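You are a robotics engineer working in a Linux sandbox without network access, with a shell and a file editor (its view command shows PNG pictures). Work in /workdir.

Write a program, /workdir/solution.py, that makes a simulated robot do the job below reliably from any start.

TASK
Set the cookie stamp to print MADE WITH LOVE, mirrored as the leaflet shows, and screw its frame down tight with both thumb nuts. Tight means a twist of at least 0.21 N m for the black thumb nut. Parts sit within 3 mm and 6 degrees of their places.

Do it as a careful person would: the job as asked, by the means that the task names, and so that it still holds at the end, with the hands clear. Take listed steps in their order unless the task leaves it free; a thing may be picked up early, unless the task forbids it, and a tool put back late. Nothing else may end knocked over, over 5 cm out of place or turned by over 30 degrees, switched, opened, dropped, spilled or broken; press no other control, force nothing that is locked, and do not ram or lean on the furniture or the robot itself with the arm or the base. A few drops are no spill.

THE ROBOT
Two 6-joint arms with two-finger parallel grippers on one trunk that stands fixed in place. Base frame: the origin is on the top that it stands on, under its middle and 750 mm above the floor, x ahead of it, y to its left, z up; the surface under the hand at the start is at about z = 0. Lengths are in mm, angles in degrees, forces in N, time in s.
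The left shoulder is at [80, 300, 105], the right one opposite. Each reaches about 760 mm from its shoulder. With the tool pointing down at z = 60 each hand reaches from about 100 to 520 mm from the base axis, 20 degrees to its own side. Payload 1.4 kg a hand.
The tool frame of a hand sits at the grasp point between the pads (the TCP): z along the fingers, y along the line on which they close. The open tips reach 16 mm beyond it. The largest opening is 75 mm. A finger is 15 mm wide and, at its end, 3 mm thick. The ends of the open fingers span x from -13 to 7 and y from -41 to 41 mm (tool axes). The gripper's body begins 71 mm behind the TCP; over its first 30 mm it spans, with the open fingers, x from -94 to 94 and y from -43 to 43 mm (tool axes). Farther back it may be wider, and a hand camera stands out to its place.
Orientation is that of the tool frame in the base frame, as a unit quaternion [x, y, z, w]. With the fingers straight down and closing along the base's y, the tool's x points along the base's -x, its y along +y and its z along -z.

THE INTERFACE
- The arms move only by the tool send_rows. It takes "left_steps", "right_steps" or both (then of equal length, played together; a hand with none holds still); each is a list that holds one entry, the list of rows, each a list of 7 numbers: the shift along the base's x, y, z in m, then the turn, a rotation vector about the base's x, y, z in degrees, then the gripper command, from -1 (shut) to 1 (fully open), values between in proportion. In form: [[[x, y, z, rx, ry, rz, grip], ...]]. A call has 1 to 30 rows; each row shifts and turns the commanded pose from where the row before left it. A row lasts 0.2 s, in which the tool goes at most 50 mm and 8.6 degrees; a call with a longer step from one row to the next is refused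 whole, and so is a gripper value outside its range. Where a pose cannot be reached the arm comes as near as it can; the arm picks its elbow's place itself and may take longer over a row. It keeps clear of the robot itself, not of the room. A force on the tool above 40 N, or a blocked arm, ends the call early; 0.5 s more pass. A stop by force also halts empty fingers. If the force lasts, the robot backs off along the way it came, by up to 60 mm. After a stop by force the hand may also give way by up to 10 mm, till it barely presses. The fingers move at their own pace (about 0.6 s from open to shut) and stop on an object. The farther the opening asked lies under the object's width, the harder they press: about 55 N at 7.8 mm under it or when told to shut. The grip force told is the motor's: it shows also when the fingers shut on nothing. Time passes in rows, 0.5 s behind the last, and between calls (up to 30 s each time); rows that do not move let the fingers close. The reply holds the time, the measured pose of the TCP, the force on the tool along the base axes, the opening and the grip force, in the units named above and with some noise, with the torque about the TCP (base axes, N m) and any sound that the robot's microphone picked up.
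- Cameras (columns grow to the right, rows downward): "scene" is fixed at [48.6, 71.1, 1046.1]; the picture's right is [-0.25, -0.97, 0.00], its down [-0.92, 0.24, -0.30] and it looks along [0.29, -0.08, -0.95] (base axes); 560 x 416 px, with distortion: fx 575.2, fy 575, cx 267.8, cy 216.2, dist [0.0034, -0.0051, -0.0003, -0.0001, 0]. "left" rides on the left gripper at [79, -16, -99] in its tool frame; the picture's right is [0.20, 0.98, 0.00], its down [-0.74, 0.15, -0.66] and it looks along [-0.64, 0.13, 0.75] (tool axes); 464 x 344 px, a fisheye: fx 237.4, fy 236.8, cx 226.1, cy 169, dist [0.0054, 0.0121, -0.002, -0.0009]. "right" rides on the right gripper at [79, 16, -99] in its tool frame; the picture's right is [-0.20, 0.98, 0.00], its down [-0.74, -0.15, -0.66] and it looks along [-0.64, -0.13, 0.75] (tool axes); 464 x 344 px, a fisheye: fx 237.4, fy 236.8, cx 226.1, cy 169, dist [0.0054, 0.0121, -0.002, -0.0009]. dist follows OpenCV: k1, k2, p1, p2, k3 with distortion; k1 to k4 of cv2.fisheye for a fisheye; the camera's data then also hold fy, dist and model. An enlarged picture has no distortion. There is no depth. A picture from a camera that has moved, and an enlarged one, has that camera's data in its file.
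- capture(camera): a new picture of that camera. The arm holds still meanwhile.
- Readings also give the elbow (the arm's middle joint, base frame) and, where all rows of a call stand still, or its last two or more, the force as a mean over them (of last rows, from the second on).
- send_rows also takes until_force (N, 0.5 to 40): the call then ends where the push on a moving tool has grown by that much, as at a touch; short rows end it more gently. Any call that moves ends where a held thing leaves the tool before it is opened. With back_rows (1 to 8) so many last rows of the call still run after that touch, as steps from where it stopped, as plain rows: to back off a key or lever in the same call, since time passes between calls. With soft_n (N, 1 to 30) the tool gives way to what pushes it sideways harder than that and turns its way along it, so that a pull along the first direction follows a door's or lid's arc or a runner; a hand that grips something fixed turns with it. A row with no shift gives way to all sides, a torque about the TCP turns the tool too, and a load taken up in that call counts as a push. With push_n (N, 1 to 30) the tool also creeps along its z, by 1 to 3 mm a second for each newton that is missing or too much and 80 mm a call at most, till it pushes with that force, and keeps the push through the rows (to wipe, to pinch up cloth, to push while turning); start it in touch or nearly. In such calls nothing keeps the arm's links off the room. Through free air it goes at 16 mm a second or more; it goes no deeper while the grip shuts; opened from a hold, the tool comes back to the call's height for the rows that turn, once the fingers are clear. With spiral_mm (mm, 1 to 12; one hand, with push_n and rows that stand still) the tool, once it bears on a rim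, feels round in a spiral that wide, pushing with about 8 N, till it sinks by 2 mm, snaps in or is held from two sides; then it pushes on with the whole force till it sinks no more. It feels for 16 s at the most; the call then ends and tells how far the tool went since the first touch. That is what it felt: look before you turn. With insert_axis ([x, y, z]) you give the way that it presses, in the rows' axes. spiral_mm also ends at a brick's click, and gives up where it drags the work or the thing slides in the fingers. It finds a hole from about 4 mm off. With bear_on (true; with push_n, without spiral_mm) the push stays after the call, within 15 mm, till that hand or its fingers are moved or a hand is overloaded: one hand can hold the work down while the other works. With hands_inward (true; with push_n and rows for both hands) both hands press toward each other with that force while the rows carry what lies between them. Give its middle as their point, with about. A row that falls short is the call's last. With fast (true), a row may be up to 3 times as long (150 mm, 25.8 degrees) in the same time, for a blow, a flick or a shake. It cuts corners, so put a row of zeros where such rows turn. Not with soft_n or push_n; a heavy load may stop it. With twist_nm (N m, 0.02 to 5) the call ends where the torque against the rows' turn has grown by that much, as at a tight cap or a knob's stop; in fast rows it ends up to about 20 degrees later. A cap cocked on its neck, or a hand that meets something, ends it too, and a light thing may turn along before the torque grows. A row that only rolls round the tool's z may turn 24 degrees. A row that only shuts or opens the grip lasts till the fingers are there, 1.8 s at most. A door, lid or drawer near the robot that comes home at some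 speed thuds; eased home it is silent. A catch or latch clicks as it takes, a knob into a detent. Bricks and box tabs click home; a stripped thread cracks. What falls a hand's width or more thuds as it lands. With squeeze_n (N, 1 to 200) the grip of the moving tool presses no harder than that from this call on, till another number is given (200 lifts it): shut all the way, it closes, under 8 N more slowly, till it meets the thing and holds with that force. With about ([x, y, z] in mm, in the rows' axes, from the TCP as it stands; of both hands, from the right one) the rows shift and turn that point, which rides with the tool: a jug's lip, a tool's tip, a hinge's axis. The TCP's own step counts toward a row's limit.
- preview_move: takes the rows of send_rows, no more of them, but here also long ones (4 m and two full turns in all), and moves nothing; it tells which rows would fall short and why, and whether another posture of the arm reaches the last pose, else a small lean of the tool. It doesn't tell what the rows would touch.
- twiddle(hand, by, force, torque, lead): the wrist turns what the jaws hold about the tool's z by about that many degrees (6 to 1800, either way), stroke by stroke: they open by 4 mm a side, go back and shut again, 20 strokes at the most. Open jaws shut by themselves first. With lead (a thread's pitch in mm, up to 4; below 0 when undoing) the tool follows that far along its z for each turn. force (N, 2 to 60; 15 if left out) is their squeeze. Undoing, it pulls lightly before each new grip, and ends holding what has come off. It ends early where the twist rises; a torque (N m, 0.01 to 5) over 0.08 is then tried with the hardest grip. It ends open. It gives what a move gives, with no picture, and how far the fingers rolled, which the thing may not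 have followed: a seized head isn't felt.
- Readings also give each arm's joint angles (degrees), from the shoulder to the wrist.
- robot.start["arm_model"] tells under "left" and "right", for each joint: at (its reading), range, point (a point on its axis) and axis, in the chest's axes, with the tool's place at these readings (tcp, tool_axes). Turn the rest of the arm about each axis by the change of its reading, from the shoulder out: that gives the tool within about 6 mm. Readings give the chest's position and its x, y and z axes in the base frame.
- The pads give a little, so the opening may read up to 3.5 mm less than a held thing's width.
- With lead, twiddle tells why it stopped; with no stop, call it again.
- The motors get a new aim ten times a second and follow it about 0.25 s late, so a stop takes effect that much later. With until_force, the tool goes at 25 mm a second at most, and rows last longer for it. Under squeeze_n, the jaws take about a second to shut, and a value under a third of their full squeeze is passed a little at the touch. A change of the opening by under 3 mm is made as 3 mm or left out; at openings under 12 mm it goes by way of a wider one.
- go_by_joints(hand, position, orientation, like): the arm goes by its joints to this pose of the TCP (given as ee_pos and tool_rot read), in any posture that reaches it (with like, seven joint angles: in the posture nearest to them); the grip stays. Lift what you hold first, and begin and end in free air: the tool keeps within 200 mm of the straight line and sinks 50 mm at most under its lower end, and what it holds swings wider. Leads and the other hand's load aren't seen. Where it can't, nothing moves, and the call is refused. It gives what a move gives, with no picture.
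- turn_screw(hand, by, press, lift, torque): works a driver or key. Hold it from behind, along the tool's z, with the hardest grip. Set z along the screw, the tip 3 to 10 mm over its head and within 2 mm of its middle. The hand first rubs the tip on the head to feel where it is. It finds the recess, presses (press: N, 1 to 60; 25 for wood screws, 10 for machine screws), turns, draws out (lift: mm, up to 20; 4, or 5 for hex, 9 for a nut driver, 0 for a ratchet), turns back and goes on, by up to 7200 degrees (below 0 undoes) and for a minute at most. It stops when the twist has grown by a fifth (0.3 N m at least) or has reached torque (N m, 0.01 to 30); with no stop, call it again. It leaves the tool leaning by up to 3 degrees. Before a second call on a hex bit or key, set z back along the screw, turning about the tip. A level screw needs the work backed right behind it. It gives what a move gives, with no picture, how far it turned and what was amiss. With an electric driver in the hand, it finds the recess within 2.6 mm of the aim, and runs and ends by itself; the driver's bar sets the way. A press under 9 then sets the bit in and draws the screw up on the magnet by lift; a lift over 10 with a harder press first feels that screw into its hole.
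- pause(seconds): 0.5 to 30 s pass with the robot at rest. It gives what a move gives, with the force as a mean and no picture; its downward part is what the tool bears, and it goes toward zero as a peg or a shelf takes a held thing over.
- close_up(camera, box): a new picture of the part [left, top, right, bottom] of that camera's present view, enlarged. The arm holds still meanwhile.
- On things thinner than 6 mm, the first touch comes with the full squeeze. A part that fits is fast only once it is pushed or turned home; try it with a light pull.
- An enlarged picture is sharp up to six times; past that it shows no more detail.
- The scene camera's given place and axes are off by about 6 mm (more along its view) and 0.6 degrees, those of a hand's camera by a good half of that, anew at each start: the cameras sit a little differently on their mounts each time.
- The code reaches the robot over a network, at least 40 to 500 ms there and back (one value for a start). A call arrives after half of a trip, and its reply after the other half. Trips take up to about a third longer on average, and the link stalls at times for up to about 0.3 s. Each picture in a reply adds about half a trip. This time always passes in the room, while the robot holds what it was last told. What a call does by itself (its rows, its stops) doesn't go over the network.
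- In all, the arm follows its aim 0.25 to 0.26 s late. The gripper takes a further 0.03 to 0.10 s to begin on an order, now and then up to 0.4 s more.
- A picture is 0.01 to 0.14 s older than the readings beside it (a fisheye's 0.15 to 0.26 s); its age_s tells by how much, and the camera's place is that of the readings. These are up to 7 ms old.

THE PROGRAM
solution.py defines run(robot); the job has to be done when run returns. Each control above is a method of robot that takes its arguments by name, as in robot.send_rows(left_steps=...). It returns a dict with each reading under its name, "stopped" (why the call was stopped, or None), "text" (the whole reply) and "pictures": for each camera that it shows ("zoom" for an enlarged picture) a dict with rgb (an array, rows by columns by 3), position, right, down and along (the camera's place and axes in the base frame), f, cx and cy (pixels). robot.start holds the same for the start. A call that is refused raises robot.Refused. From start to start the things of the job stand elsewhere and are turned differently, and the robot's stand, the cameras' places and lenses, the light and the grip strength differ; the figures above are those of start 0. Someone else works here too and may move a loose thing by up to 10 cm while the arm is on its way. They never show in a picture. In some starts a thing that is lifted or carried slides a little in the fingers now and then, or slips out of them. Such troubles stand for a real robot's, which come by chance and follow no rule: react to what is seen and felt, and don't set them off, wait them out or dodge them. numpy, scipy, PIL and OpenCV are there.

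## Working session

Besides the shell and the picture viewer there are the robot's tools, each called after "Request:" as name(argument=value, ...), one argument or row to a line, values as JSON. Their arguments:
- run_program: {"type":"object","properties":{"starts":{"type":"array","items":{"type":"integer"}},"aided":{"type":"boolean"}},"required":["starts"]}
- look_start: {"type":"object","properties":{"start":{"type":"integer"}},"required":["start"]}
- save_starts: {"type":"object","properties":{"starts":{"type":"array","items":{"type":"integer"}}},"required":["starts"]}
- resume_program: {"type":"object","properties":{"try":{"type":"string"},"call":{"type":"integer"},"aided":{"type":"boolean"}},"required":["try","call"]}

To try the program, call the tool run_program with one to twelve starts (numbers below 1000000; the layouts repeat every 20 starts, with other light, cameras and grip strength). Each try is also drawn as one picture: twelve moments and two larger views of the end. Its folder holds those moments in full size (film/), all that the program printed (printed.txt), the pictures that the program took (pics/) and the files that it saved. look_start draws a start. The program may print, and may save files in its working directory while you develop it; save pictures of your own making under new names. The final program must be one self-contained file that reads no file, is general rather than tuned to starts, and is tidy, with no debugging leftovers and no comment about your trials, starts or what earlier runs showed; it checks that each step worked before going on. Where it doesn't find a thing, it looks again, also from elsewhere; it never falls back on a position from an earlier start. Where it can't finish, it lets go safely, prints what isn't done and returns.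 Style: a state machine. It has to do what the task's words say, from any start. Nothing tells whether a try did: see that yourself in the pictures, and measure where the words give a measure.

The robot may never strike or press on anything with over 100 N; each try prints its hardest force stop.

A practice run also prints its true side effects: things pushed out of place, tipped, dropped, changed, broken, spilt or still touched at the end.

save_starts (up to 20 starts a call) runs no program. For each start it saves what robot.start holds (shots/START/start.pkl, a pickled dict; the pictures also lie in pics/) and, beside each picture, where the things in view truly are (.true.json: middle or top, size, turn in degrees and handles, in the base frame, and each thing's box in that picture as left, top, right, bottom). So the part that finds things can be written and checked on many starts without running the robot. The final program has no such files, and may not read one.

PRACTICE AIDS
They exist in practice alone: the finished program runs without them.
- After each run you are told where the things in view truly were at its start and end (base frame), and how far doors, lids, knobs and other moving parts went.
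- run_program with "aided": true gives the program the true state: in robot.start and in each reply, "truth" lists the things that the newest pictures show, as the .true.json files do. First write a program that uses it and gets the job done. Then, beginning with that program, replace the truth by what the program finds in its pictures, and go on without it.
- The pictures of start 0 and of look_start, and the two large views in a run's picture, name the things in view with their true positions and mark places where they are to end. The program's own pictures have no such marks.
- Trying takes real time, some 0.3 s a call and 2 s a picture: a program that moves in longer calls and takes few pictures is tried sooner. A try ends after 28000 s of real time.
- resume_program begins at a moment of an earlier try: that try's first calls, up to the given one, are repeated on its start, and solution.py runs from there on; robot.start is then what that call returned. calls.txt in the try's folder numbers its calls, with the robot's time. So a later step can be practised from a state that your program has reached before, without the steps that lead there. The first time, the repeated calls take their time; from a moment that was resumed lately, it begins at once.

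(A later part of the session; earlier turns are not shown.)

```bash
cd /workdir && wc -l src/*.py && cat dev/build.py
```

```text
   16 src/00_head.py
   89 src/10_geometry.py
  222 src/20_shapes.py
  244 src/30_vision.py
   59 src/40_kinematics.py
   45 src/45_room.py
  262 src/50_arm.py
   49 src/60_calibration.py
  149 src/65_finding.py
  171 src/70_cell.py
  116 src/75_planning.py
  173 src/80_survey.py
  247 src/85_handling.py
  235 src/90_job.py
 2077 total
import glob,sys
s=''.join(open(f).read() for f in sorted(glob.glob('/workdir/src/*.py')))
for extra in sys.argv[1:]: s+='\n\n'+open('/workdir/dev/'+extra).read()
open('/workdir/solution.py','w').write(s);compile(s,'s','exec');print(s.count('\n'),'lines')
```

```bash
cd /workdir && cat src/00_head.py src/10_geometry.py src/20_shapes.py
```

```text
"""Sets the cookie stamp to print MADE WITH LOVE and screws its frame down."""

import contextlib
import copy
import itertools
import math
from collections import Counter
from dataclasses import dataclass, field
from functools import cache, cached_property, partial

import cv2
import numpy as np
from scipy.optimize import least_squares
from scipy.spatial import ConvexHull
from scipy.spatial.transform import Rotation

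# ----------------------------------------------------------------------------------------------
# Poses: 4 x 4 matrices, lengths in mm, angles in degrees
# ----------------------------------------------------------------------------------------------

inv = np.linalg.inv
norm = np.linalg.norm


def pose(rotation, position=(0, 0, 0)):
    out = np.eye(4)
    out[:3, :3] = rotation
    out[:3, 3] = position
    return out


def shift(x, y, z):
    return pose(np.eye(3), (x, y, z))


def turn(rx, ry, rz):
    """The pose that turns by a rotation vector."""
    return pose(cv2.Rodrigues(np.radians(np.array([rx, ry, rz], float)))[0])


def spin(angle):
    return turn(0, 0, angle)


def displacement(six):
    return shift(*six[:3]) @ turn(*six[3:])


def rotation_vector(matrix):
    return Rotation.from_matrix(matrix[:3, :3]).as_rotvec(degrees=True)


def difference(a, b):
    """Shift and turn that lead from pose a to pose b, in the axes of a."""
    relative = inv(a) @ b
    return np.r_[relative[:3, 3], rotation_vector(relative)]


def apply(matrix, points):
    return np.asarray(points, float) @ matrix[:3, :3].T + matrix[:3, 3]


def wrap(angle, period=360.0):
    return (angle + period / 2) % period - period / 2


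def bearing(vector):
    return math.degrees(math.atan2(vector[1], vector[0]))


def heading(angle):
    return np.array([math.cos(math.radians(angle)), math.sin(math.radians(angle)), 0.0])


def yaw_of(matrix):
    return bearing(matrix[:3, 0])


def lean_of(matrix):
    """Angle between the pose's z and the vertical."""
    return math.degrees(math.acos(np.clip(matrix[2, 2], -1, 1)))


def levelled(matrix):
    return shift(*matrix[:3, 3]) @ spin(yaw_of(matrix))


def apart(a, b):
    """Level distance between two poses."""
    return norm(a[:2, 3] - b[:2, 3])


def nearest_turn(place, like, symmetry):
    """The same place of a symmetric thing, turned about its z to lie nearest to another pose."""
    return min((place @ spin(angle) for angle in range(0, 360, symmetry)), key=lambda other: -other[:3, 0] @ like[:3, 0])


def raised(tool, rise):
    """The tool pose moved up, though never along the line on which the fingers close."""
    up = np.array([0, 0, 1]) - tool[2, 1] * tool[:3, 1]
    return shift(*up * rise / up[2]) @ tool


DOWN = turn(0, 180, 0)  # the tool pointing down, its camera toward -x

# ----------------------------------------------------------------------------------------------
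# The shapes of things. "parts" gives convex pieces with a label, in the order to paint them in.
# "edges" names the borders between labels that show in a picture, with the tint that falls from
# the inside to the outside (None: any change). "solids" are what a hand has to keep clear of.
# WAY_IN holds heights above a part's seat: where it enters, how far above that it hovers first,
# below which it is surely in, and where it comes to rest.
# ----------------------------------------------------------------------------------------------

BLOCKED = 255  # the label of what hides other things, and has no edges to go by
PINK, WOOD, DARK = (1, -2, 1), (0.5, 0.7, -1.2), (-0.5, -0.4, 0)
NOT_PINK, NOT_WOOD = (-1, 2, -1), (-0.5, -0.7, 1.2)


def rectangle(half_x, half_y, x=0.0, y=0.0):
    return np.array([[-1, -1], [1, -1], [1, 1], [-1, 1]]) * [half_x, half_y] + [x, y]


def circle(radius, x=0.0, y=0.0, corners=16):
    return np.array([heading(a)[:2] for a in np.arange(corners) * 360 / corners]) * radius + [x, y]


def prism(polygon, *heights):
    return np.vstack([np.c_[polygon, np.full(len(polygon), float(z))] for z in heights])


def rims(half_x, half_y, half_width, *heights):
    """Four walls along the sides of a rectangle."""
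    return [prism(wall, *heights) for side in (-1, 1)
            for wall in (rectangle(half_width, half_y + half_width, side * half_x, 0),
                         rectangle(half_x + half_width, half_width, 0, side * half_y))]


@dataclass(eq=False)
class Grasp:
    tool: np.ndarray  # in the axes of the thing
    width: float
    exact: bool  # fit for setting the thing into its place


def pinch(point, yaw, tilt, depth, forward=0.0):
    """A tool pose that closes along y turned by yaw, with the fingertips so deep past the point."""
    return shift(*point) @ spin(yaw) @ turn(0, tilt, 0) @ DOWN @ shift(forward, 0, depth - Fingers.TIP)


class Slab:
    """Something flat that lies on the table, with the origin in the middle of its underside."""

    spacing = 3.0

    def __init__(self, name, outline, height, tint, solids):
        self.name, self.outline, self.height, self.solids = name, outline, height, solids
        self.edges = {(1, 0): tint}

    def parts(self, eye):
        return [(prism(self.outline, 0, self.height), 1)]


TRAY = Slab("tray", rectangle(135, 87.5), 6.0, DARK, [prism(rectangle(135, 87.5), 0, 4), *rims(132, 84.5, 3, 0, 9)])
BOARD = Slab("board", rectangle(115, 100), 10.0, WOOD, [prism(rectangle(115, 100), 0, 10)])


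class Leaflet:
    """Origin in the middle of its lower edge, z up the sheet, x through it."""

    name = "leaflet"
    LEAN, HALF_WIDTH, LENGTH = 30.5, 211.0, 304.0
    solids = [prism(rectangle(40, HALF_WIDTH, 40, 0), 0, LENGTH)]
    edges = {(1, 0): None}
    spacing = 4.0

    def parts(self, eye):
        return [(prism(rectangle(0, self.HALF_WIDTH), 0, self.LENGTH), 1)]


class Block:
    """Origin in the middle of its top, x along the rows."""

    name = "block"
    HEIGHT, POCKET_DEPTH, STUD_HEIGHT, STUD_X = 28.0, 9.0, 16.0, 92.0
    OUTLINE = rectangle(110, 62.5)
    POCKETS = [(21.5 * (column - 1.5), 34.0 * (1 - row)) for row in range(3) for column in range(4)]
    FIGURE = [rectangle(9.5, 9.5, x, y) for x, y in POCKETS] + [OUTLINE]
    edges = {(3, 2): NOT_WOOD, (2, 0): WOOD, (2, 1): None, (4, 2): NOT_WOOD, (1, 0): WOOD}
    spacing = 2.0

    def __init__(self, load=()):
        studs = [np.vstack([prism(circle(3, x), 0, self.STUD_HEIGHT - 1), prism(circle(2, x), self.STUD_HEIGHT)])
                 for x in (-self.STUD_X, self.STUD_X)]
        self.solids, self.load = [prism(self.OUTLINE, -self.HEIGHT, 0), *studs], load

    def parts(self, eye):
        return ([(self.solids[0], 1), (prism(self.OUTLINE, 0), 2)]
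                + [(prism(pocket, 0), 3) for pocket in self.FIGURE[:-1]] + [(stud, 4) for stud in self.solids[1:]]
                + [(hull, BLOCKED) for hull in self.load])


class Fingers:
    """Both fingers in the tool's axes."""

    TIP = 16.0
    # z, back edge, front edge, inner face and outer face (both from half the gap)
    SECTIONS = [(16, -4.5, 7, -0.06, 2.83), (-8, -25.75, 6.7, 0.3, 7.3), (-38, -60, 7, 0, 23), (-60, -94, 7, 0, 27)]
    edges = {(1, 0): DARK}
    spacing = 0.7

    def __init__(self, gap):
        self.pieces = [np.array([[x, side * (gap / 2 + y), z] for z, *sizes in pair
                                 for x in sizes[:2] for y in sizes[2:]], float)
                       for pair in zip(self.SECTIONS, self.SECTIONS[1:]) for side in (-1, 1)]

    def parts(self, eye):
        return [(piece, BLOCKED) for piece in self.pieces[2:]] + [(piece, 1) for piece in self.pieces[:2]]


class Frame:
    """Origin in the middle of its plate's top, x toward an ear."""

    name = "frame"
    THICKNESS, WALL_HEIGHT, WALL_X, WALL_Y = 2.0, 19.0, 51.3, 54.5
    SQUEEZE, SYMMETRY, RESTS = 55, 180, [np.eye(4)]
    WAY_IN = (15, 20, 10, 0)
    FIGURE = [rectangle(42.6, 7.57, 0, y) for y in (-34, 0, 34)]
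    EARS = [np.array([[50, -31.3], [50, 31.3], [106.1, 13.1], [106.1, -13.1]]) * [side, 1] for side in (-1, 1)]
    edges = {(3, 1): WOOD, (2, 0): NOT_WOOD, (4, 2): WOOD}
    spacing = 1.5

    def __init__(self):
        self.walls = rims(self.WALL_X, self.WALL_Y, 2, -self.THICKNESS, self.WALL_HEIGHT)
        self.solids = self.walls + [prism(plate, -self.THICKNESS, 0)
                                    for plate in (rectangle(self.WALL_X, self.WALL_Y), *self.EARS)]
        self.grasps = [Grasp(pinch((x * side, y * side, self.WALL_HEIGHT), yaw + flip, tilt, 12 - abs(tilt) / 10), 3, True)
                       for x, y, yaw in ((0, self.WALL_Y, 0), (self.WALL_X, 0, 90))
                       for side in (-1, 1) for flip in (0, 180) for tilt in (0, -10, -20, 10)]

    def parts(self, eye):
        return ([(prism(ear, 0), 2) for ear in self.EARS] + [(prism(rectangle(self.WALL_X, self.WALL_Y), 0), 1)]
                + [(prism(slot, 0), 3) for slot in self.FIGURE]
                + [(prism(circle(3.4, x), 0), 4) for x in (-Block.STUD_X, Block.STUD_X)]
                + [(wall, BLOCKED) for wall in self.walls])


class Nut:
    """Origin in the middle of its top, x toward a lobe."""

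    name = "thumb nut"
    HEIGHT, KNOB, WIDTH = 15.0, 11.6, 24.4
    SQUEEZE, SYMMETRY = 30, 60
    WAY_IN = (13.5, 18, 10, 6)
    RESTS = [np.eye(4), *(turn(0, 90, 0) @ spin(lobe) for lobe in range(0, 360, 30)), turn(180, 0, 0)]
    LOBES = [np.array([[0, 0]] + [heading(lobe + angle)[:2] * radius for angle, radius in
                                  ((-30, 12.04), (-10, 13.52), (-4, 13.9), (4, 13.9), (10, 13.52), (30, 12.04))])
             for lobe in range(0, 360, 60)]
    edges = {(1, 0): DARK, (2, 0): DARK, (2, 1): None, (3, 2): DARK}
    spacing = 0.8

    def __init__(self):
        self.solids = [prism(circle(14), -self.KNOB, 0), prism(circle(9), -self.HEIGHT, -self.KNOB)]
        self.grasps = [Grasp(pinch((0, 0, -4 - 2 * (abs(tilt) > 60)), yaw, tilt, 4.5), 28 if yaw % 60 else self.WIDTH,
                             yaw % 60 == 0 and abs(tilt) <= 10)
                       for yaw in range(0, 360, 30) for tilt in range(-180, 180, 10) if yaw % 60 == 0 or abs(tilt) > 40]

    def parts(self, eye):
        hub = [(self.solids[1], BLOCKED)]
        knob = [(prism(lobe, -self.KNOB, 0), 1) for lobe in self.LOBES]
        if eye[2] < 0:
            return knob + hub
        return hub + knob + [(prism(lobe, 0), 2) for lobe in self.LOBES] + [(prism(circle(3.54), 0), 3)]


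class Tile:
    """Origin in the middle of its sole, x along the row, y toward the top of its letter."""

    FOOT_TOP, HEAD_TOP, HEIGHT = 9.1, 21.1, 24.2
    SQUEEZE = 25
    WAY_IN = (7.5, 24, 4.5, 0)
    RESTS = [np.eye(4), turn(0, 90.5, 0), turn(0, -90.5, 0), turn(100, 0, 0), turn(-100, 0, 0), turn(180, 0, 0)]
    FOOT = np.vstack([prism(rectangle(7.5, 7.5), 0), prism(rectangle(9, 9), 2, FOOT_TOP)])
    HEAD = prism(rectangle(8.85, 6.85), FOOT_TOP, HEAD_TOP)
    FACE = prism(rectangle(6.8, 5.8), HEAD_TOP, HEIGHT)  # the room that any letter takes
    # The mirrored letters as seen from above: lines through x, y, x, y and so on.
    STROKES = {
        "A": [(-5.2, -4.7, 0, 4.7, 5.2, -4.7), (-3.5, -1.6, 3.5, -1.6)],
        "D": [(4.7, 4.7, 0, 4.7, -3.2, 3.3, -4.5, 0, -3.2, -3.3, 0, -4.7, 4.7, -4.7, 4.7, 4.7)],
        "E": [(-4.7, 4.7, 4.7, 4.7, 4.7, -4.7, -4.7, -4.7), (4.7, 0, -2.6, 0)],
        "F": [(-4.7, 4.7, 4.7, 4.7, 4.7, -4.7), (4.7, 0, -2.6, 0)],
        "H": [(-4.7, 4.7, -4.7, -4.7), (4.7, 4.7, 4.7, -4.7), (-4.7, 0, 4.7, 0)],
        "I": [(0, 4.7, 0, -4.7)],
        "K": [(4.7, 4.7, 4.7, -4.7), (4.7, -0.7, -4.6, 4.7), (1.5, 1, -4.6, -4.7)],
        "L": [(4.2, 4.7, 4.2, -4.7, -4.2, -4.7)],
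        "M": [(-5.8, -4.7, -5.8, 4.7, 0, -1.3, 5.8, 4.7, 5.8, -4.7)],
        "O": [(5.2, 0, 3.7, 3.3, 0, 4.7, -3.7, 3.3, -5.2, 0, -3.7, -3.3, 0, -4.7, 3.7, -3.3, 5.2, 0)],
        "T": [(-5.2, 4.7, 5.2, 4.7), (0, 4.7, 0, -4.7)],
        "V": [(-5.2, 4.7, 0, -4.7, 5.2, 4.7)],
        "Y": [(-5.2, 4.7, 0, 0, 5.2, 4.7), (0, 0, 0, -4.7)],
    }
    edges = {(1, 0): PINK, (2, 0): PINK, (3, 0): PINK, (4, 0): PINK, (2, 1): None, (4, 3): None,
             (5, 4): NOT_PINK, (6, 4): NOT_PINK}
    spacing = 0.7

    def __init__(self, letter=None, sunk=False):
        self.solids = [self.HEAD, self.FACE] if sunk else [self.FOOT, self.HEAD, self.FACE]
        self.foot_label = BLOCKED if sunk else 1
        self.letter, self.name = letter, f"tile {letter or 'with its letter hidden'}"
        self.SYMMETRY = 180 if letter in ("H", "I", "O", None) else 360
        lines = [np.reshape(line, (-1, 2)) for line in self.STROKES.get(letter, [])]
        strokes = [np.vstack([circle(1.05, *a, 8), circle(1.05, *b, 8)]) for line in lines for a, b in zip(line, line[1:])]
        self.sides = [(prism(stroke, self.HEAD_TOP, self.HEIGHT), 5) for stroke in strokes] or [(self.FACE, BLOCKED)]
        self.tops = [(prism(stroke, self.HEIGHT), 6) for stroke in strokes]
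        around = range(-180, 180, 10)
        self.grasps = (
            [Grasp(pinch((0, 0, 17 + max(tilt / 20, -tilt / 10)), yaw, tilt, 4, 1.5), 13.7, True)
             for yaw in (0, 180) for tilt in range(-30, 21, 10)]
            + [Grasp(pinch((0, 0, 12), yaw, tilt, 2.5, -2), 17.8, False) for yaw in (-90, 90) for tilt in around]
            + [Grasp(pinch((0, 0, 6.5), yaw, tilt, 2.5, -2), 18.0, False) for yaw in (0, 180) for tilt in around
               if abs(tilt) > 30])

    def parts(self, eye):
        foot = [(self.FOOT, self.foot_label)] + [(self.FOOT[-4:], 2)] * int(eye[2] > self.FOOT_TOP)
        head = [(self.HEAD, 3)] + [(self.HEAD[-4:], 4)] * int(eye[2] > self.HEAD_TOP)
        if eye[2] > self.HEIGHT:
            return foot + head + self.sides + self.tops
        return self.sides + (foot + head if eye[2] > self.FOOT_TOP else head + foot)
```

```bash
cd /workdir && cat src/30_vision.py src/40_kinematics.py src/45_room.py
```

```text
# ----------------------------------------------------------------------------------------------
# Pictures, and fitting shapes to their edges
# ----------------------------------------------------------------------------------------------


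class View:
    """A picture with the pose of its camera and the things known to stand in the way."""

    def __init__(self, picture, camera, blockers=()):
        self.rgb = cv2.GaussianBlur(picture["rgb"].astype(np.float32), (0, 0), 0.7)
        self.camera = camera
        self.focal = np.array([picture["f"], picture.get("fy", picture["f"])], float)
        self.middle = np.array([picture["cx"], picture["cy"]], float)
        self.fisheye = np.array(picture["dist"][:4], float) if picture.get("model") == "fisheye" else None
        self.size = np.array(self.rgb.shape[1::-1])
        self.blockers = list(blockers)

    @property
    def eye(self):
        return self.camera[:3, 3]

    def project(self, points):
        local = (np.asarray(points, float) - self.eye) @ self.camera[:3, :3]
        if self.fisheye is None:
            return local[..., :2] / np.maximum(local[..., 2:], 5.0) * self.focal + self.middle
        off_axis = norm(local[..., :2], axis=-1, keepdims=True) + 1e-9
        angle = np.minimum(np.arctan2(off_axis, local[..., 2:]), 1.5)
        angle = angle * np.polyval(np.r_[self.fisheye[::-1], 1], angle ** 2)
        return local[..., :2] / off_axis * angle * self.focal + self.middle

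    def on_level(self, pixel, height):
        """Where the ray through a pixel meets the level plane at that height."""
        flat = (np.asarray(pixel, float) - self.middle) / self.focal
        if self.fisheye is not None:
            flat = cv2.fisheye.undistortPoints(flat.reshape(1, 1, 2), np.eye(3), self.fisheye).ravel()
        ray = self.camera[:3, :3] @ np.r_[flat, 1]
        return self.eye + ray * (height - self.eye[2]) / min(ray[2], -1e-3)

    def scale(self, point):
        """Pixels for each mm at that point."""
        steps = self.project(point + np.vstack([np.zeros(3), self.camera[:3, :2].T]))
        return norm(steps[1:] - steps[0], axis=1).mean()

    def contains(self, pixels, border=0):
        return np.all((pixels >= border) & (pixels <= self.size - 1 - border), axis=-1)

    def sample(self, image, pixels):
        pixels = pixels.astype(np.float32)
        return cv2.remap(image, pixels[..., 0], pixels[..., 1], cv2.INTER_LINEAR, borderMode=cv2.BORDER_REPLICATE)

    def masked(self, hulls):
        other = copy.copy(self)
        other.blockers = self.blockers + hulls
        return other

    def blocked(self, grow=1.0):
        """Mask of the pixels that the blockers hide, widened by so many mm."""
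        mask = np.zeros(self.rgb.shape[:2], np.uint8)
        for points in self.blockers:
            hull = cv2.convexHull(np.round(self.project(points)).astype(np.int32))
            cv2.fillConvexPoly(mask, hull, 1)
            width = 2 * grow * self.focal[0] / norm(points.mean(axis=0) - self.eye)
            cv2.polylines(mask, [hull], True, 1, int(max(1, round(width))))
        return mask > 0

    def from_above(self, image, centre, half, step):
        """The image laid onto the level plane through centre, and where it is known."""
        ticks = np.arange(-half, half + step / 2, step)
        x, y = np.meshgrid(ticks, ticks)
        pixels = self.project(centre + np.stack([x, y, 0 * x], axis=-1))
        clear = self.sample((~self.blocked(3.0) & (self.rgb.sum(axis=2) > 6)).astype(np.float32), pixels)
        return self.sample(image, pixels), self.contains(pixels, 2) & (clear > 0.99)

    def tint(self, weights):
        return self.rgb @ np.array(weights, np.float32)

    def share(self, weights):
        """A tint as a share of the brightness."""
        return self.tint(weights) / (self.rgb.sum(axis=2) + 20)


@dataclass
class Fit:
    pose: np.ndarray
    support: float  # share of the visible outline that lies on edges of the picture
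    count: int  # points of the outline that were visible


def paint(view, parts, place):
    """Label picture of convex parts, later ones over earlier ones, and each part's outline."""
    labels = np.zeros(view.rgb.shape[:2], np.uint8)
    outlines = []
    for points, label in parts:
        pixels = np.clip(view.project(apply(place, points)), -5000, 5000)
        order = cv2.convexHull(pixels.astype(np.float32), returnPoints=False).ravel()
        cv2.fillConvexPoly(labels, np.round(pixels[order] * 16).astype(np.int32), label, shift=4)
        outlines.append((points[order], label))
    return labels, outlines


def outline_points(view, parts, place, edges, hidden, spacing):
    """Points on the visible borders between labels, their outward normals and their kind."""
    labels, outlines = paint(view, parts, place)
    labels[hidden] = BLOCKED
    first = np.vstack([corners for corners, _ in outlines])
    second = np.vstack([np.roll(corners, -1, axis=0) for corners, _ in outlines])
    owner = np.concatenate([[label] * len(corners) for corners, label in outlines])
    ends = np.r_[0, np.cumsum(norm(second - first, axis=1))]
    marks = np.arange(spacing / 2, ends[-1], spacing)
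    side = np.searchsorted(ends, marks) - 1
    along = (second - first)[side] / np.diff(ends)[side, None]
    points = first[side] + along * (marks - ends[side])[:, None]
    pixels = view.project(apply(place, points))
    tangents = view.project(apply(place, points + 0.1 * along)) - pixels
    normals = tangents[:, ::-1] * [1, -1] / (norm(tangents, axis=1, keepdims=True) + 1e-9)

    def label_at(offset):
        u, v = np.clip(np.round(pixels + offset * normals), 0, view.size - 1).astype(int).T
        return labels[v, u].astype(int)

    inner, outer, beyond = label_at(-1.5), label_at(1.8), label_at(3.0)
    kind = np.full(len(points), -1)
    for index, (inside, outside) in enumerate(edges):
        kind[(owner[side] == inside) & (inner == inside) & (outer == outside) & (beyond == outside)] = index
    keep = (kind >= 0) & view.contains(pixels, 4)
    return points[keep], normals[keep], kind[keep]


def find_edges(view, pixels, normals, kind, edges, reach):
    """Offset in pixels of the best edge along each normal, and how clear that edge is."""
    step = max(0.5, reach / 16)
    offsets = np.arange(-math.ceil(reach / step) - 3, math.ceil(reach / step) + 4) * step
    across = pixels[:, None] + offsets[None, :, None] * normals[:, None]
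    sideways = (normals[:, ::-1] * [1, -1])[:, None]
    colours = sum(view.sample(view.rgb, across + k * sideways) for k in (-1.5, 0, 1.5)) / 3
    fall = (colours[:, :-2] - colours[:, 2:]) / (2 * step)
    slope = norm(fall, axis=2) / 1.5
    for index, tint in enumerate(edges.values()):
        if tint is not None:
            slope[kind == index] = np.maximum(fall[kind == index] @ np.array(tint, np.float32), 0)
    offsets = offsets[1:-1]
    peaks = (slope[:, 1:-1] >= slope[:, :-2]) & (slope[:, 1:-1] >= slope[:, 2:])
    merit = np.sqrt(slope[:, 1:-1]) * peaks * np.exp(-0.5 * (offsets[1:-1] / reach) ** 2)
    best = merit.argmax(axis=1) + 1
    rows = np.arange(len(best))
    near = np.abs(offsets - offsets[best, None]) <= max(2.0, 2 * step)
    mass = np.maximum(slope - 0.6 * slope[rows, best, None], 0) * near + 1e-9
    clarity = np.clip((slope[rows, best] - 1.2) / 3.0, 0, 1) * (merit[rows, best - 1] > 0)
    return (mass @ offsets) / mass.sum(axis=1), clarity


def fit_shape(views, shape, guess, sigma, reaches, prior=None, axes=np.eye(3)):
    """Moves a shape till its outline lies on the edges of the pictures.

    sigma tells how far it may stray from the prior pose (three shifts and three turns in the given
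    axes), reaches how many mm to search for edges in each round.
    """
    prior = guess if prior is None else prior
    place = guess.copy()
    hidden = [view.blocked() for view in views]
    into_axes = np.kron(np.eye(2), axes.T @ prior[:3, :3]) / np.asarray(sigma, float)[:, None]
    stiffness = into_axes.T @ into_axes
    support, count = 0.0, 0
    for reach in reaches:
        seen = []
        for view, mask in zip(views, hidden):
            parts = shape.parts(apply(inv(place), view.eye))
            points, normals, kind = outline_points(view, parts, place, shape.edges, mask, shape.spacing)
            if len(points) < 6:
                continue
            world = apply(place, points)
            pixels = view.project(world)
            pixel_reach = max(2.0, reach * view.scale(np.median(world, axis=0)))
            offsets, clarity = find_edges(view, pixels, normals, kind, shape.edges, pixel_reach)
            jacobian = np.stack([np.sum((view.project(apply(place @ displacement(nudge), points)) - pixels)
                                        * normals, axis=1) / 0.05 for nudge in np.eye(6) * 0.05], axis=1)
            tolerance = max(0.9, 0.13 * view.scale(np.median(world, axis=0)))
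            seen.append((jacobian, offsets, clarity, np.full(len(points), pixel_reach), np.full(len(points), tolerance)))
        if not seen:
            return Fit(place, 0.0, 0)
        jacobian, offsets, clarity, pixel_reach, tolerance = (np.concatenate(x) for x in zip(*seen))
        strayed = difference(prior, place)
        change = np.zeros(6)
        for narrow in (1.0, 0.6, 0.4, 0.25, 0.2):
            width = np.maximum(pixel_reach * narrow, tolerance)
            weight = clarity / (1 + ((offsets - jacobian @ change) / width) ** 2) ** 2
            weight *= min(1.0, 60 / len(offsets)) / (0.5 * width) ** 2
            change = np.linalg.solve(jacobian.T @ (jacobian * weight[:, None]) + stiffness,
                                     jacobian.T @ (offsets * weight) - stiffness @ strayed)
        place = place @ displacement(change)
        on_edge = (np.abs(offsets - jacobian @ change) < 1.5 * tolerance) & (clarity > 0.3)
        support, count = float(on_edge.mean()), len(offsets)
    return Fit(place, support, count)


def best_fit(views, shape, guesses, sigma, reaches, good_enough=1.0, **options):
    """The best supported of the fits from several guesses."""
    best = Fit(np.eye(4), -1.0, 0)
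    for guess in guesses:
        fit = fit_shape(views, shape, guess, sigma, reaches, **options)
        best = max(best, fit, key=lambda each: each.support * min(1.0, each.count / 30))
        if best.support >= good_enough:
            break
    return best


def search_flat(views, polygons, centre, half, count=3):
    """Likely level poses of a flat figure that looks the same when turned half round.

    The pictures are laid onto the level plane through centre, and the figure's sides are matched
    with the edges of the same direction there.
    """
    step = 2.0
    strength, known = 0, 0
    for view in views:
        plan, valid = view.from_above(np.log(view.rgb + 25), centre, half, step / 2)
        gx, gy = (cv2.Sobel(plan, cv2.CV_32F, *order, scale=1 / 8) for order in ((1, 0), (0, 1)))
        doubled = ((gx + 1j * gy) ** 2).sum(axis=2)
        doubled = doubled / (np.abs(doubled) + 0.04 ** 2)
        valid = cv2.erode(valid.astype(np.uint8), np.ones((5, 5), np.uint8))
        strength, known = strength + doubled * valid, known + valid
    strength = strength / np.maximum(known, 1)
    channels = [cv2.GaussianBlur(part.astype(np.float32), (0, 0), 1.2)[::2, ::2].copy()
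                for part in (strength.real, strength.imag)]
    sides = [(a, b) for polygon in polygons for a, b in zip(polygon, np.roll(polygon, -1, axis=0))]
    points = np.vstack([np.linspace(a, b, int(norm(b - a)) + 1) for a, b in sides])
    angles = np.concatenate([[bearing(b - a) + 90] * (int(norm(b - a)) + 1) for a, b in sides])
    radius = int(norm(points, axis=1).max() / step) + 1
    found = []
    for yaw in range(-180, 0, 2):
        u, v = np.round(points @ spin(yaw)[:2, :2].T / step).astype(int).T + radius
        score = 0
        for channel, wave in zip(channels, (np.cos, np.sin)):
            kernel = np.zeros((2 * radius + 1, 2 * radius + 1), np.float32)
            np.add.at(kernel, (v, u), wave(np.radians(2 * (angles + yaw))) / len(points))
            score = score + cv2.filter2D(channel, -1, kernel, borderType=cv2.BORDER_CONSTANT)
        _, best, _, (u, v) = cv2.minMaxLoc(score)
        found.append((best, shift(*(centre + [u * step - half, v * step - half, 0])) @ spin(yaw)))
    chosen = []
    for _, place in sorted(found, key=lambda item: -item[0]):
        if all(apart(place, other) > 8 or abs(wrap(yaw_of(place) - yaw_of(other), 180)) > 8 for other in chosen):
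            chosen.append(place)
    return chosen[:count]

# ----------------------------------------------------------------------------------------------
# Arm kinematics
# ----------------------------------------------------------------------------------------------


class Chain:
    """One arm as six angles: swing, shoulder, elbow, wrist pitch, wrist side lean and roll."""

    def __init__(self, start, side):
        model = start["arm_model"][side]
        chest = pose(np.array(start["chest axes"]).T, start["chest position"])
        used = [i for i, axis in enumerate(model["axis"]) if any(axis)]
        points = apply(chest, np.array(model["point"])[used])
        axes = np.array(model["axis"])[used] @ chest[:3, :3].T
        tool_axes = Rotation.from_matrix(np.array(model["tool_axes"]).T).as_matrix()
        self.start_tool = chest @ pose(tool_axes, model["tcp"])
        centre = points[5] + axes[5] * ((points[4] - points[5]) @ axes[5])
        self.foot = points[0][:2]
        self.shoulder = (norm(points[1][:2] - self.foot), points[1][2])
        self.links = (norm(points[2] - points[1]), norm(points[3] - points[2]), norm(centre - points[3]))
        self.wrist = apply(inv(self.start_tool), centre)
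        here = self.inverse(self.start_tool)
        ahead, left, up = heading(here[0]), heading(here[0] + 90), np.array([0, 0, 1])
        signs = np.sign(np.sum(axes * [up, left, left, left, ahead, -self.start_tool[:3, 2]], axis=1))
        travel = np.array(model["range"])[used] - np.array(model["at"])[used, None]
        self.low, self.high = np.sort(here[:, None] + signs[:, None] * travel, axis=1).T

    def forward(self, q):
        pitches = np.radians(np.cumsum(q[1:4]))
        out = self.shoulder[0] + np.cos(pitches) @ self.links
        height = self.shoulder[1] - np.sin(pitches) @ self.links
        hand = turn(0, sum(q[1:4]) - 90, 0) @ turn(q[4], 0, 0) @ spin(q[5]) @ DOWN
        return shift(*self.foot, 0) @ spin(q[0]) @ shift(out, 0, height) @ hand @ shift(*-self.wrist)

    def inverse(self, tool):
        """The angles that give this tool pose, or None if it lies too far away."""
        centre = apply(tool, self.wrist)
        dx, dy = centre[:2] - self.foot
        swing = math.atan2(dy, dx)
        c, s = math.cos(swing), math.sin(swing)
        local = np.array([[c, s, 0], [-s, c, 0], [0, 0, 1]]) @ tool[:3, :3]
        pitch = math.atan2(-local[2, 2], local[0, 2])
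        side = math.asin(max(-1.0, min(1.0, local[1, 2])))
        ahead = np.array([math.sin(pitch), 0, math.cos(pitch)])
        roll = math.atan2(-ahead @ local[:, 1], -ahead @ local[:, 0])
        upper, fore, hand = self.links
        out = math.hypot(dx, dy) - self.shoulder[0] - hand * math.cos(pitch)
        down = self.shoulder[1] - centre[2] - hand * math.sin(pitch)
        bend = (out * out + down * down - upper * upper - fore * fore) / (2 * upper * fore)
        if abs(bend) >= 1:
            return None
        elbow = math.acos(bend)
        shoulder = math.atan2(down, out) - math.atan2(fore * math.sin(elbow), upper + fore * bend)
        return np.degrees([swing, shoulder, elbow, pitch - shoulder - elbow, side, roll])

    def margin(self, q):
        """Degrees left to the nearest joint limit."""
        return min((q - self.low).min(), (self.high - q).min())


# ----------------------------------------------------------------------------------------------
# Keeping clear of things
# ----------------------------------------------------------------------------------------------


class Obstacles:
    """The table and some boxes, each given as a pose and its corner points in that pose's axes."""

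    def __init__(self, solids):
        middles = [place @ shift(*(points.min(axis=0) + points.max(axis=0)) / 2) for place, points in solids]
        self.places = np.array(middles).reshape(-1, 4, 4)
        self.halves = np.array([np.ptp(points, axis=0) / 2 for _, points in solids]).reshape(-1, 3)

    def clearance(self, points):
        """Least distance from the points to a box; below 0 where one is inside."""
        middle = points.mean(axis=0)
        near = (norm(self.places[:, :3, 3] - middle, axis=1) - norm(self.halves, axis=1)
                < norm(points - middle, axis=1).max() + 30)
        if not near.any():
            return 30.0
        places = self.places[near]
        beyond = np.abs((points[None] - places[:, None, :3, 3]) @ places[:, :3, :3]) - self.halves[near, None]
        return min(30.0, (norm(np.maximum(beyond, 0), axis=2) + np.minimum(beyond.max(axis=2), 0)).min())


def wires(corners, spacing):
    """Points along all the lines between the corners that lie on their hull."""
    pairs = {tuple(sorted(pair)) for face in ConvexHull(corners, qhull_options="QJ").simplices
             for pair in zip(face, np.roll(face, 1))}
    points = np.vstack([np.linspace(corners[a], corners[b], int(norm(corners[a] - corners[b]) / spacing) + 2)
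                        for a, b in pairs])
    return points[np.unique(np.round(points / spacing * 2), axis=0, return_index=True)[1]]


HAND_BODY = [prism(rectangle(54, 45, -40, 0), -101, -66), prism(rectangle(36, 36, -44, 0), -215, -101),
             prism(rectangle(15, 32, 86, 0), -122, -83)]


@cache
def hand_points(gap):
    """Points on the fingers, and points on the rest of the hand, in the tool's axes."""
    pieces = Fingers(gap).pieces
    fingers = [wires(piece, spacing) for piece, spacing in zip(pieces, (4, 4, 10, 10))]
    return np.vstack(fingers), np.vstack([wires(piece, 22) for piece in pieces[4:] + HAND_BODY])
```

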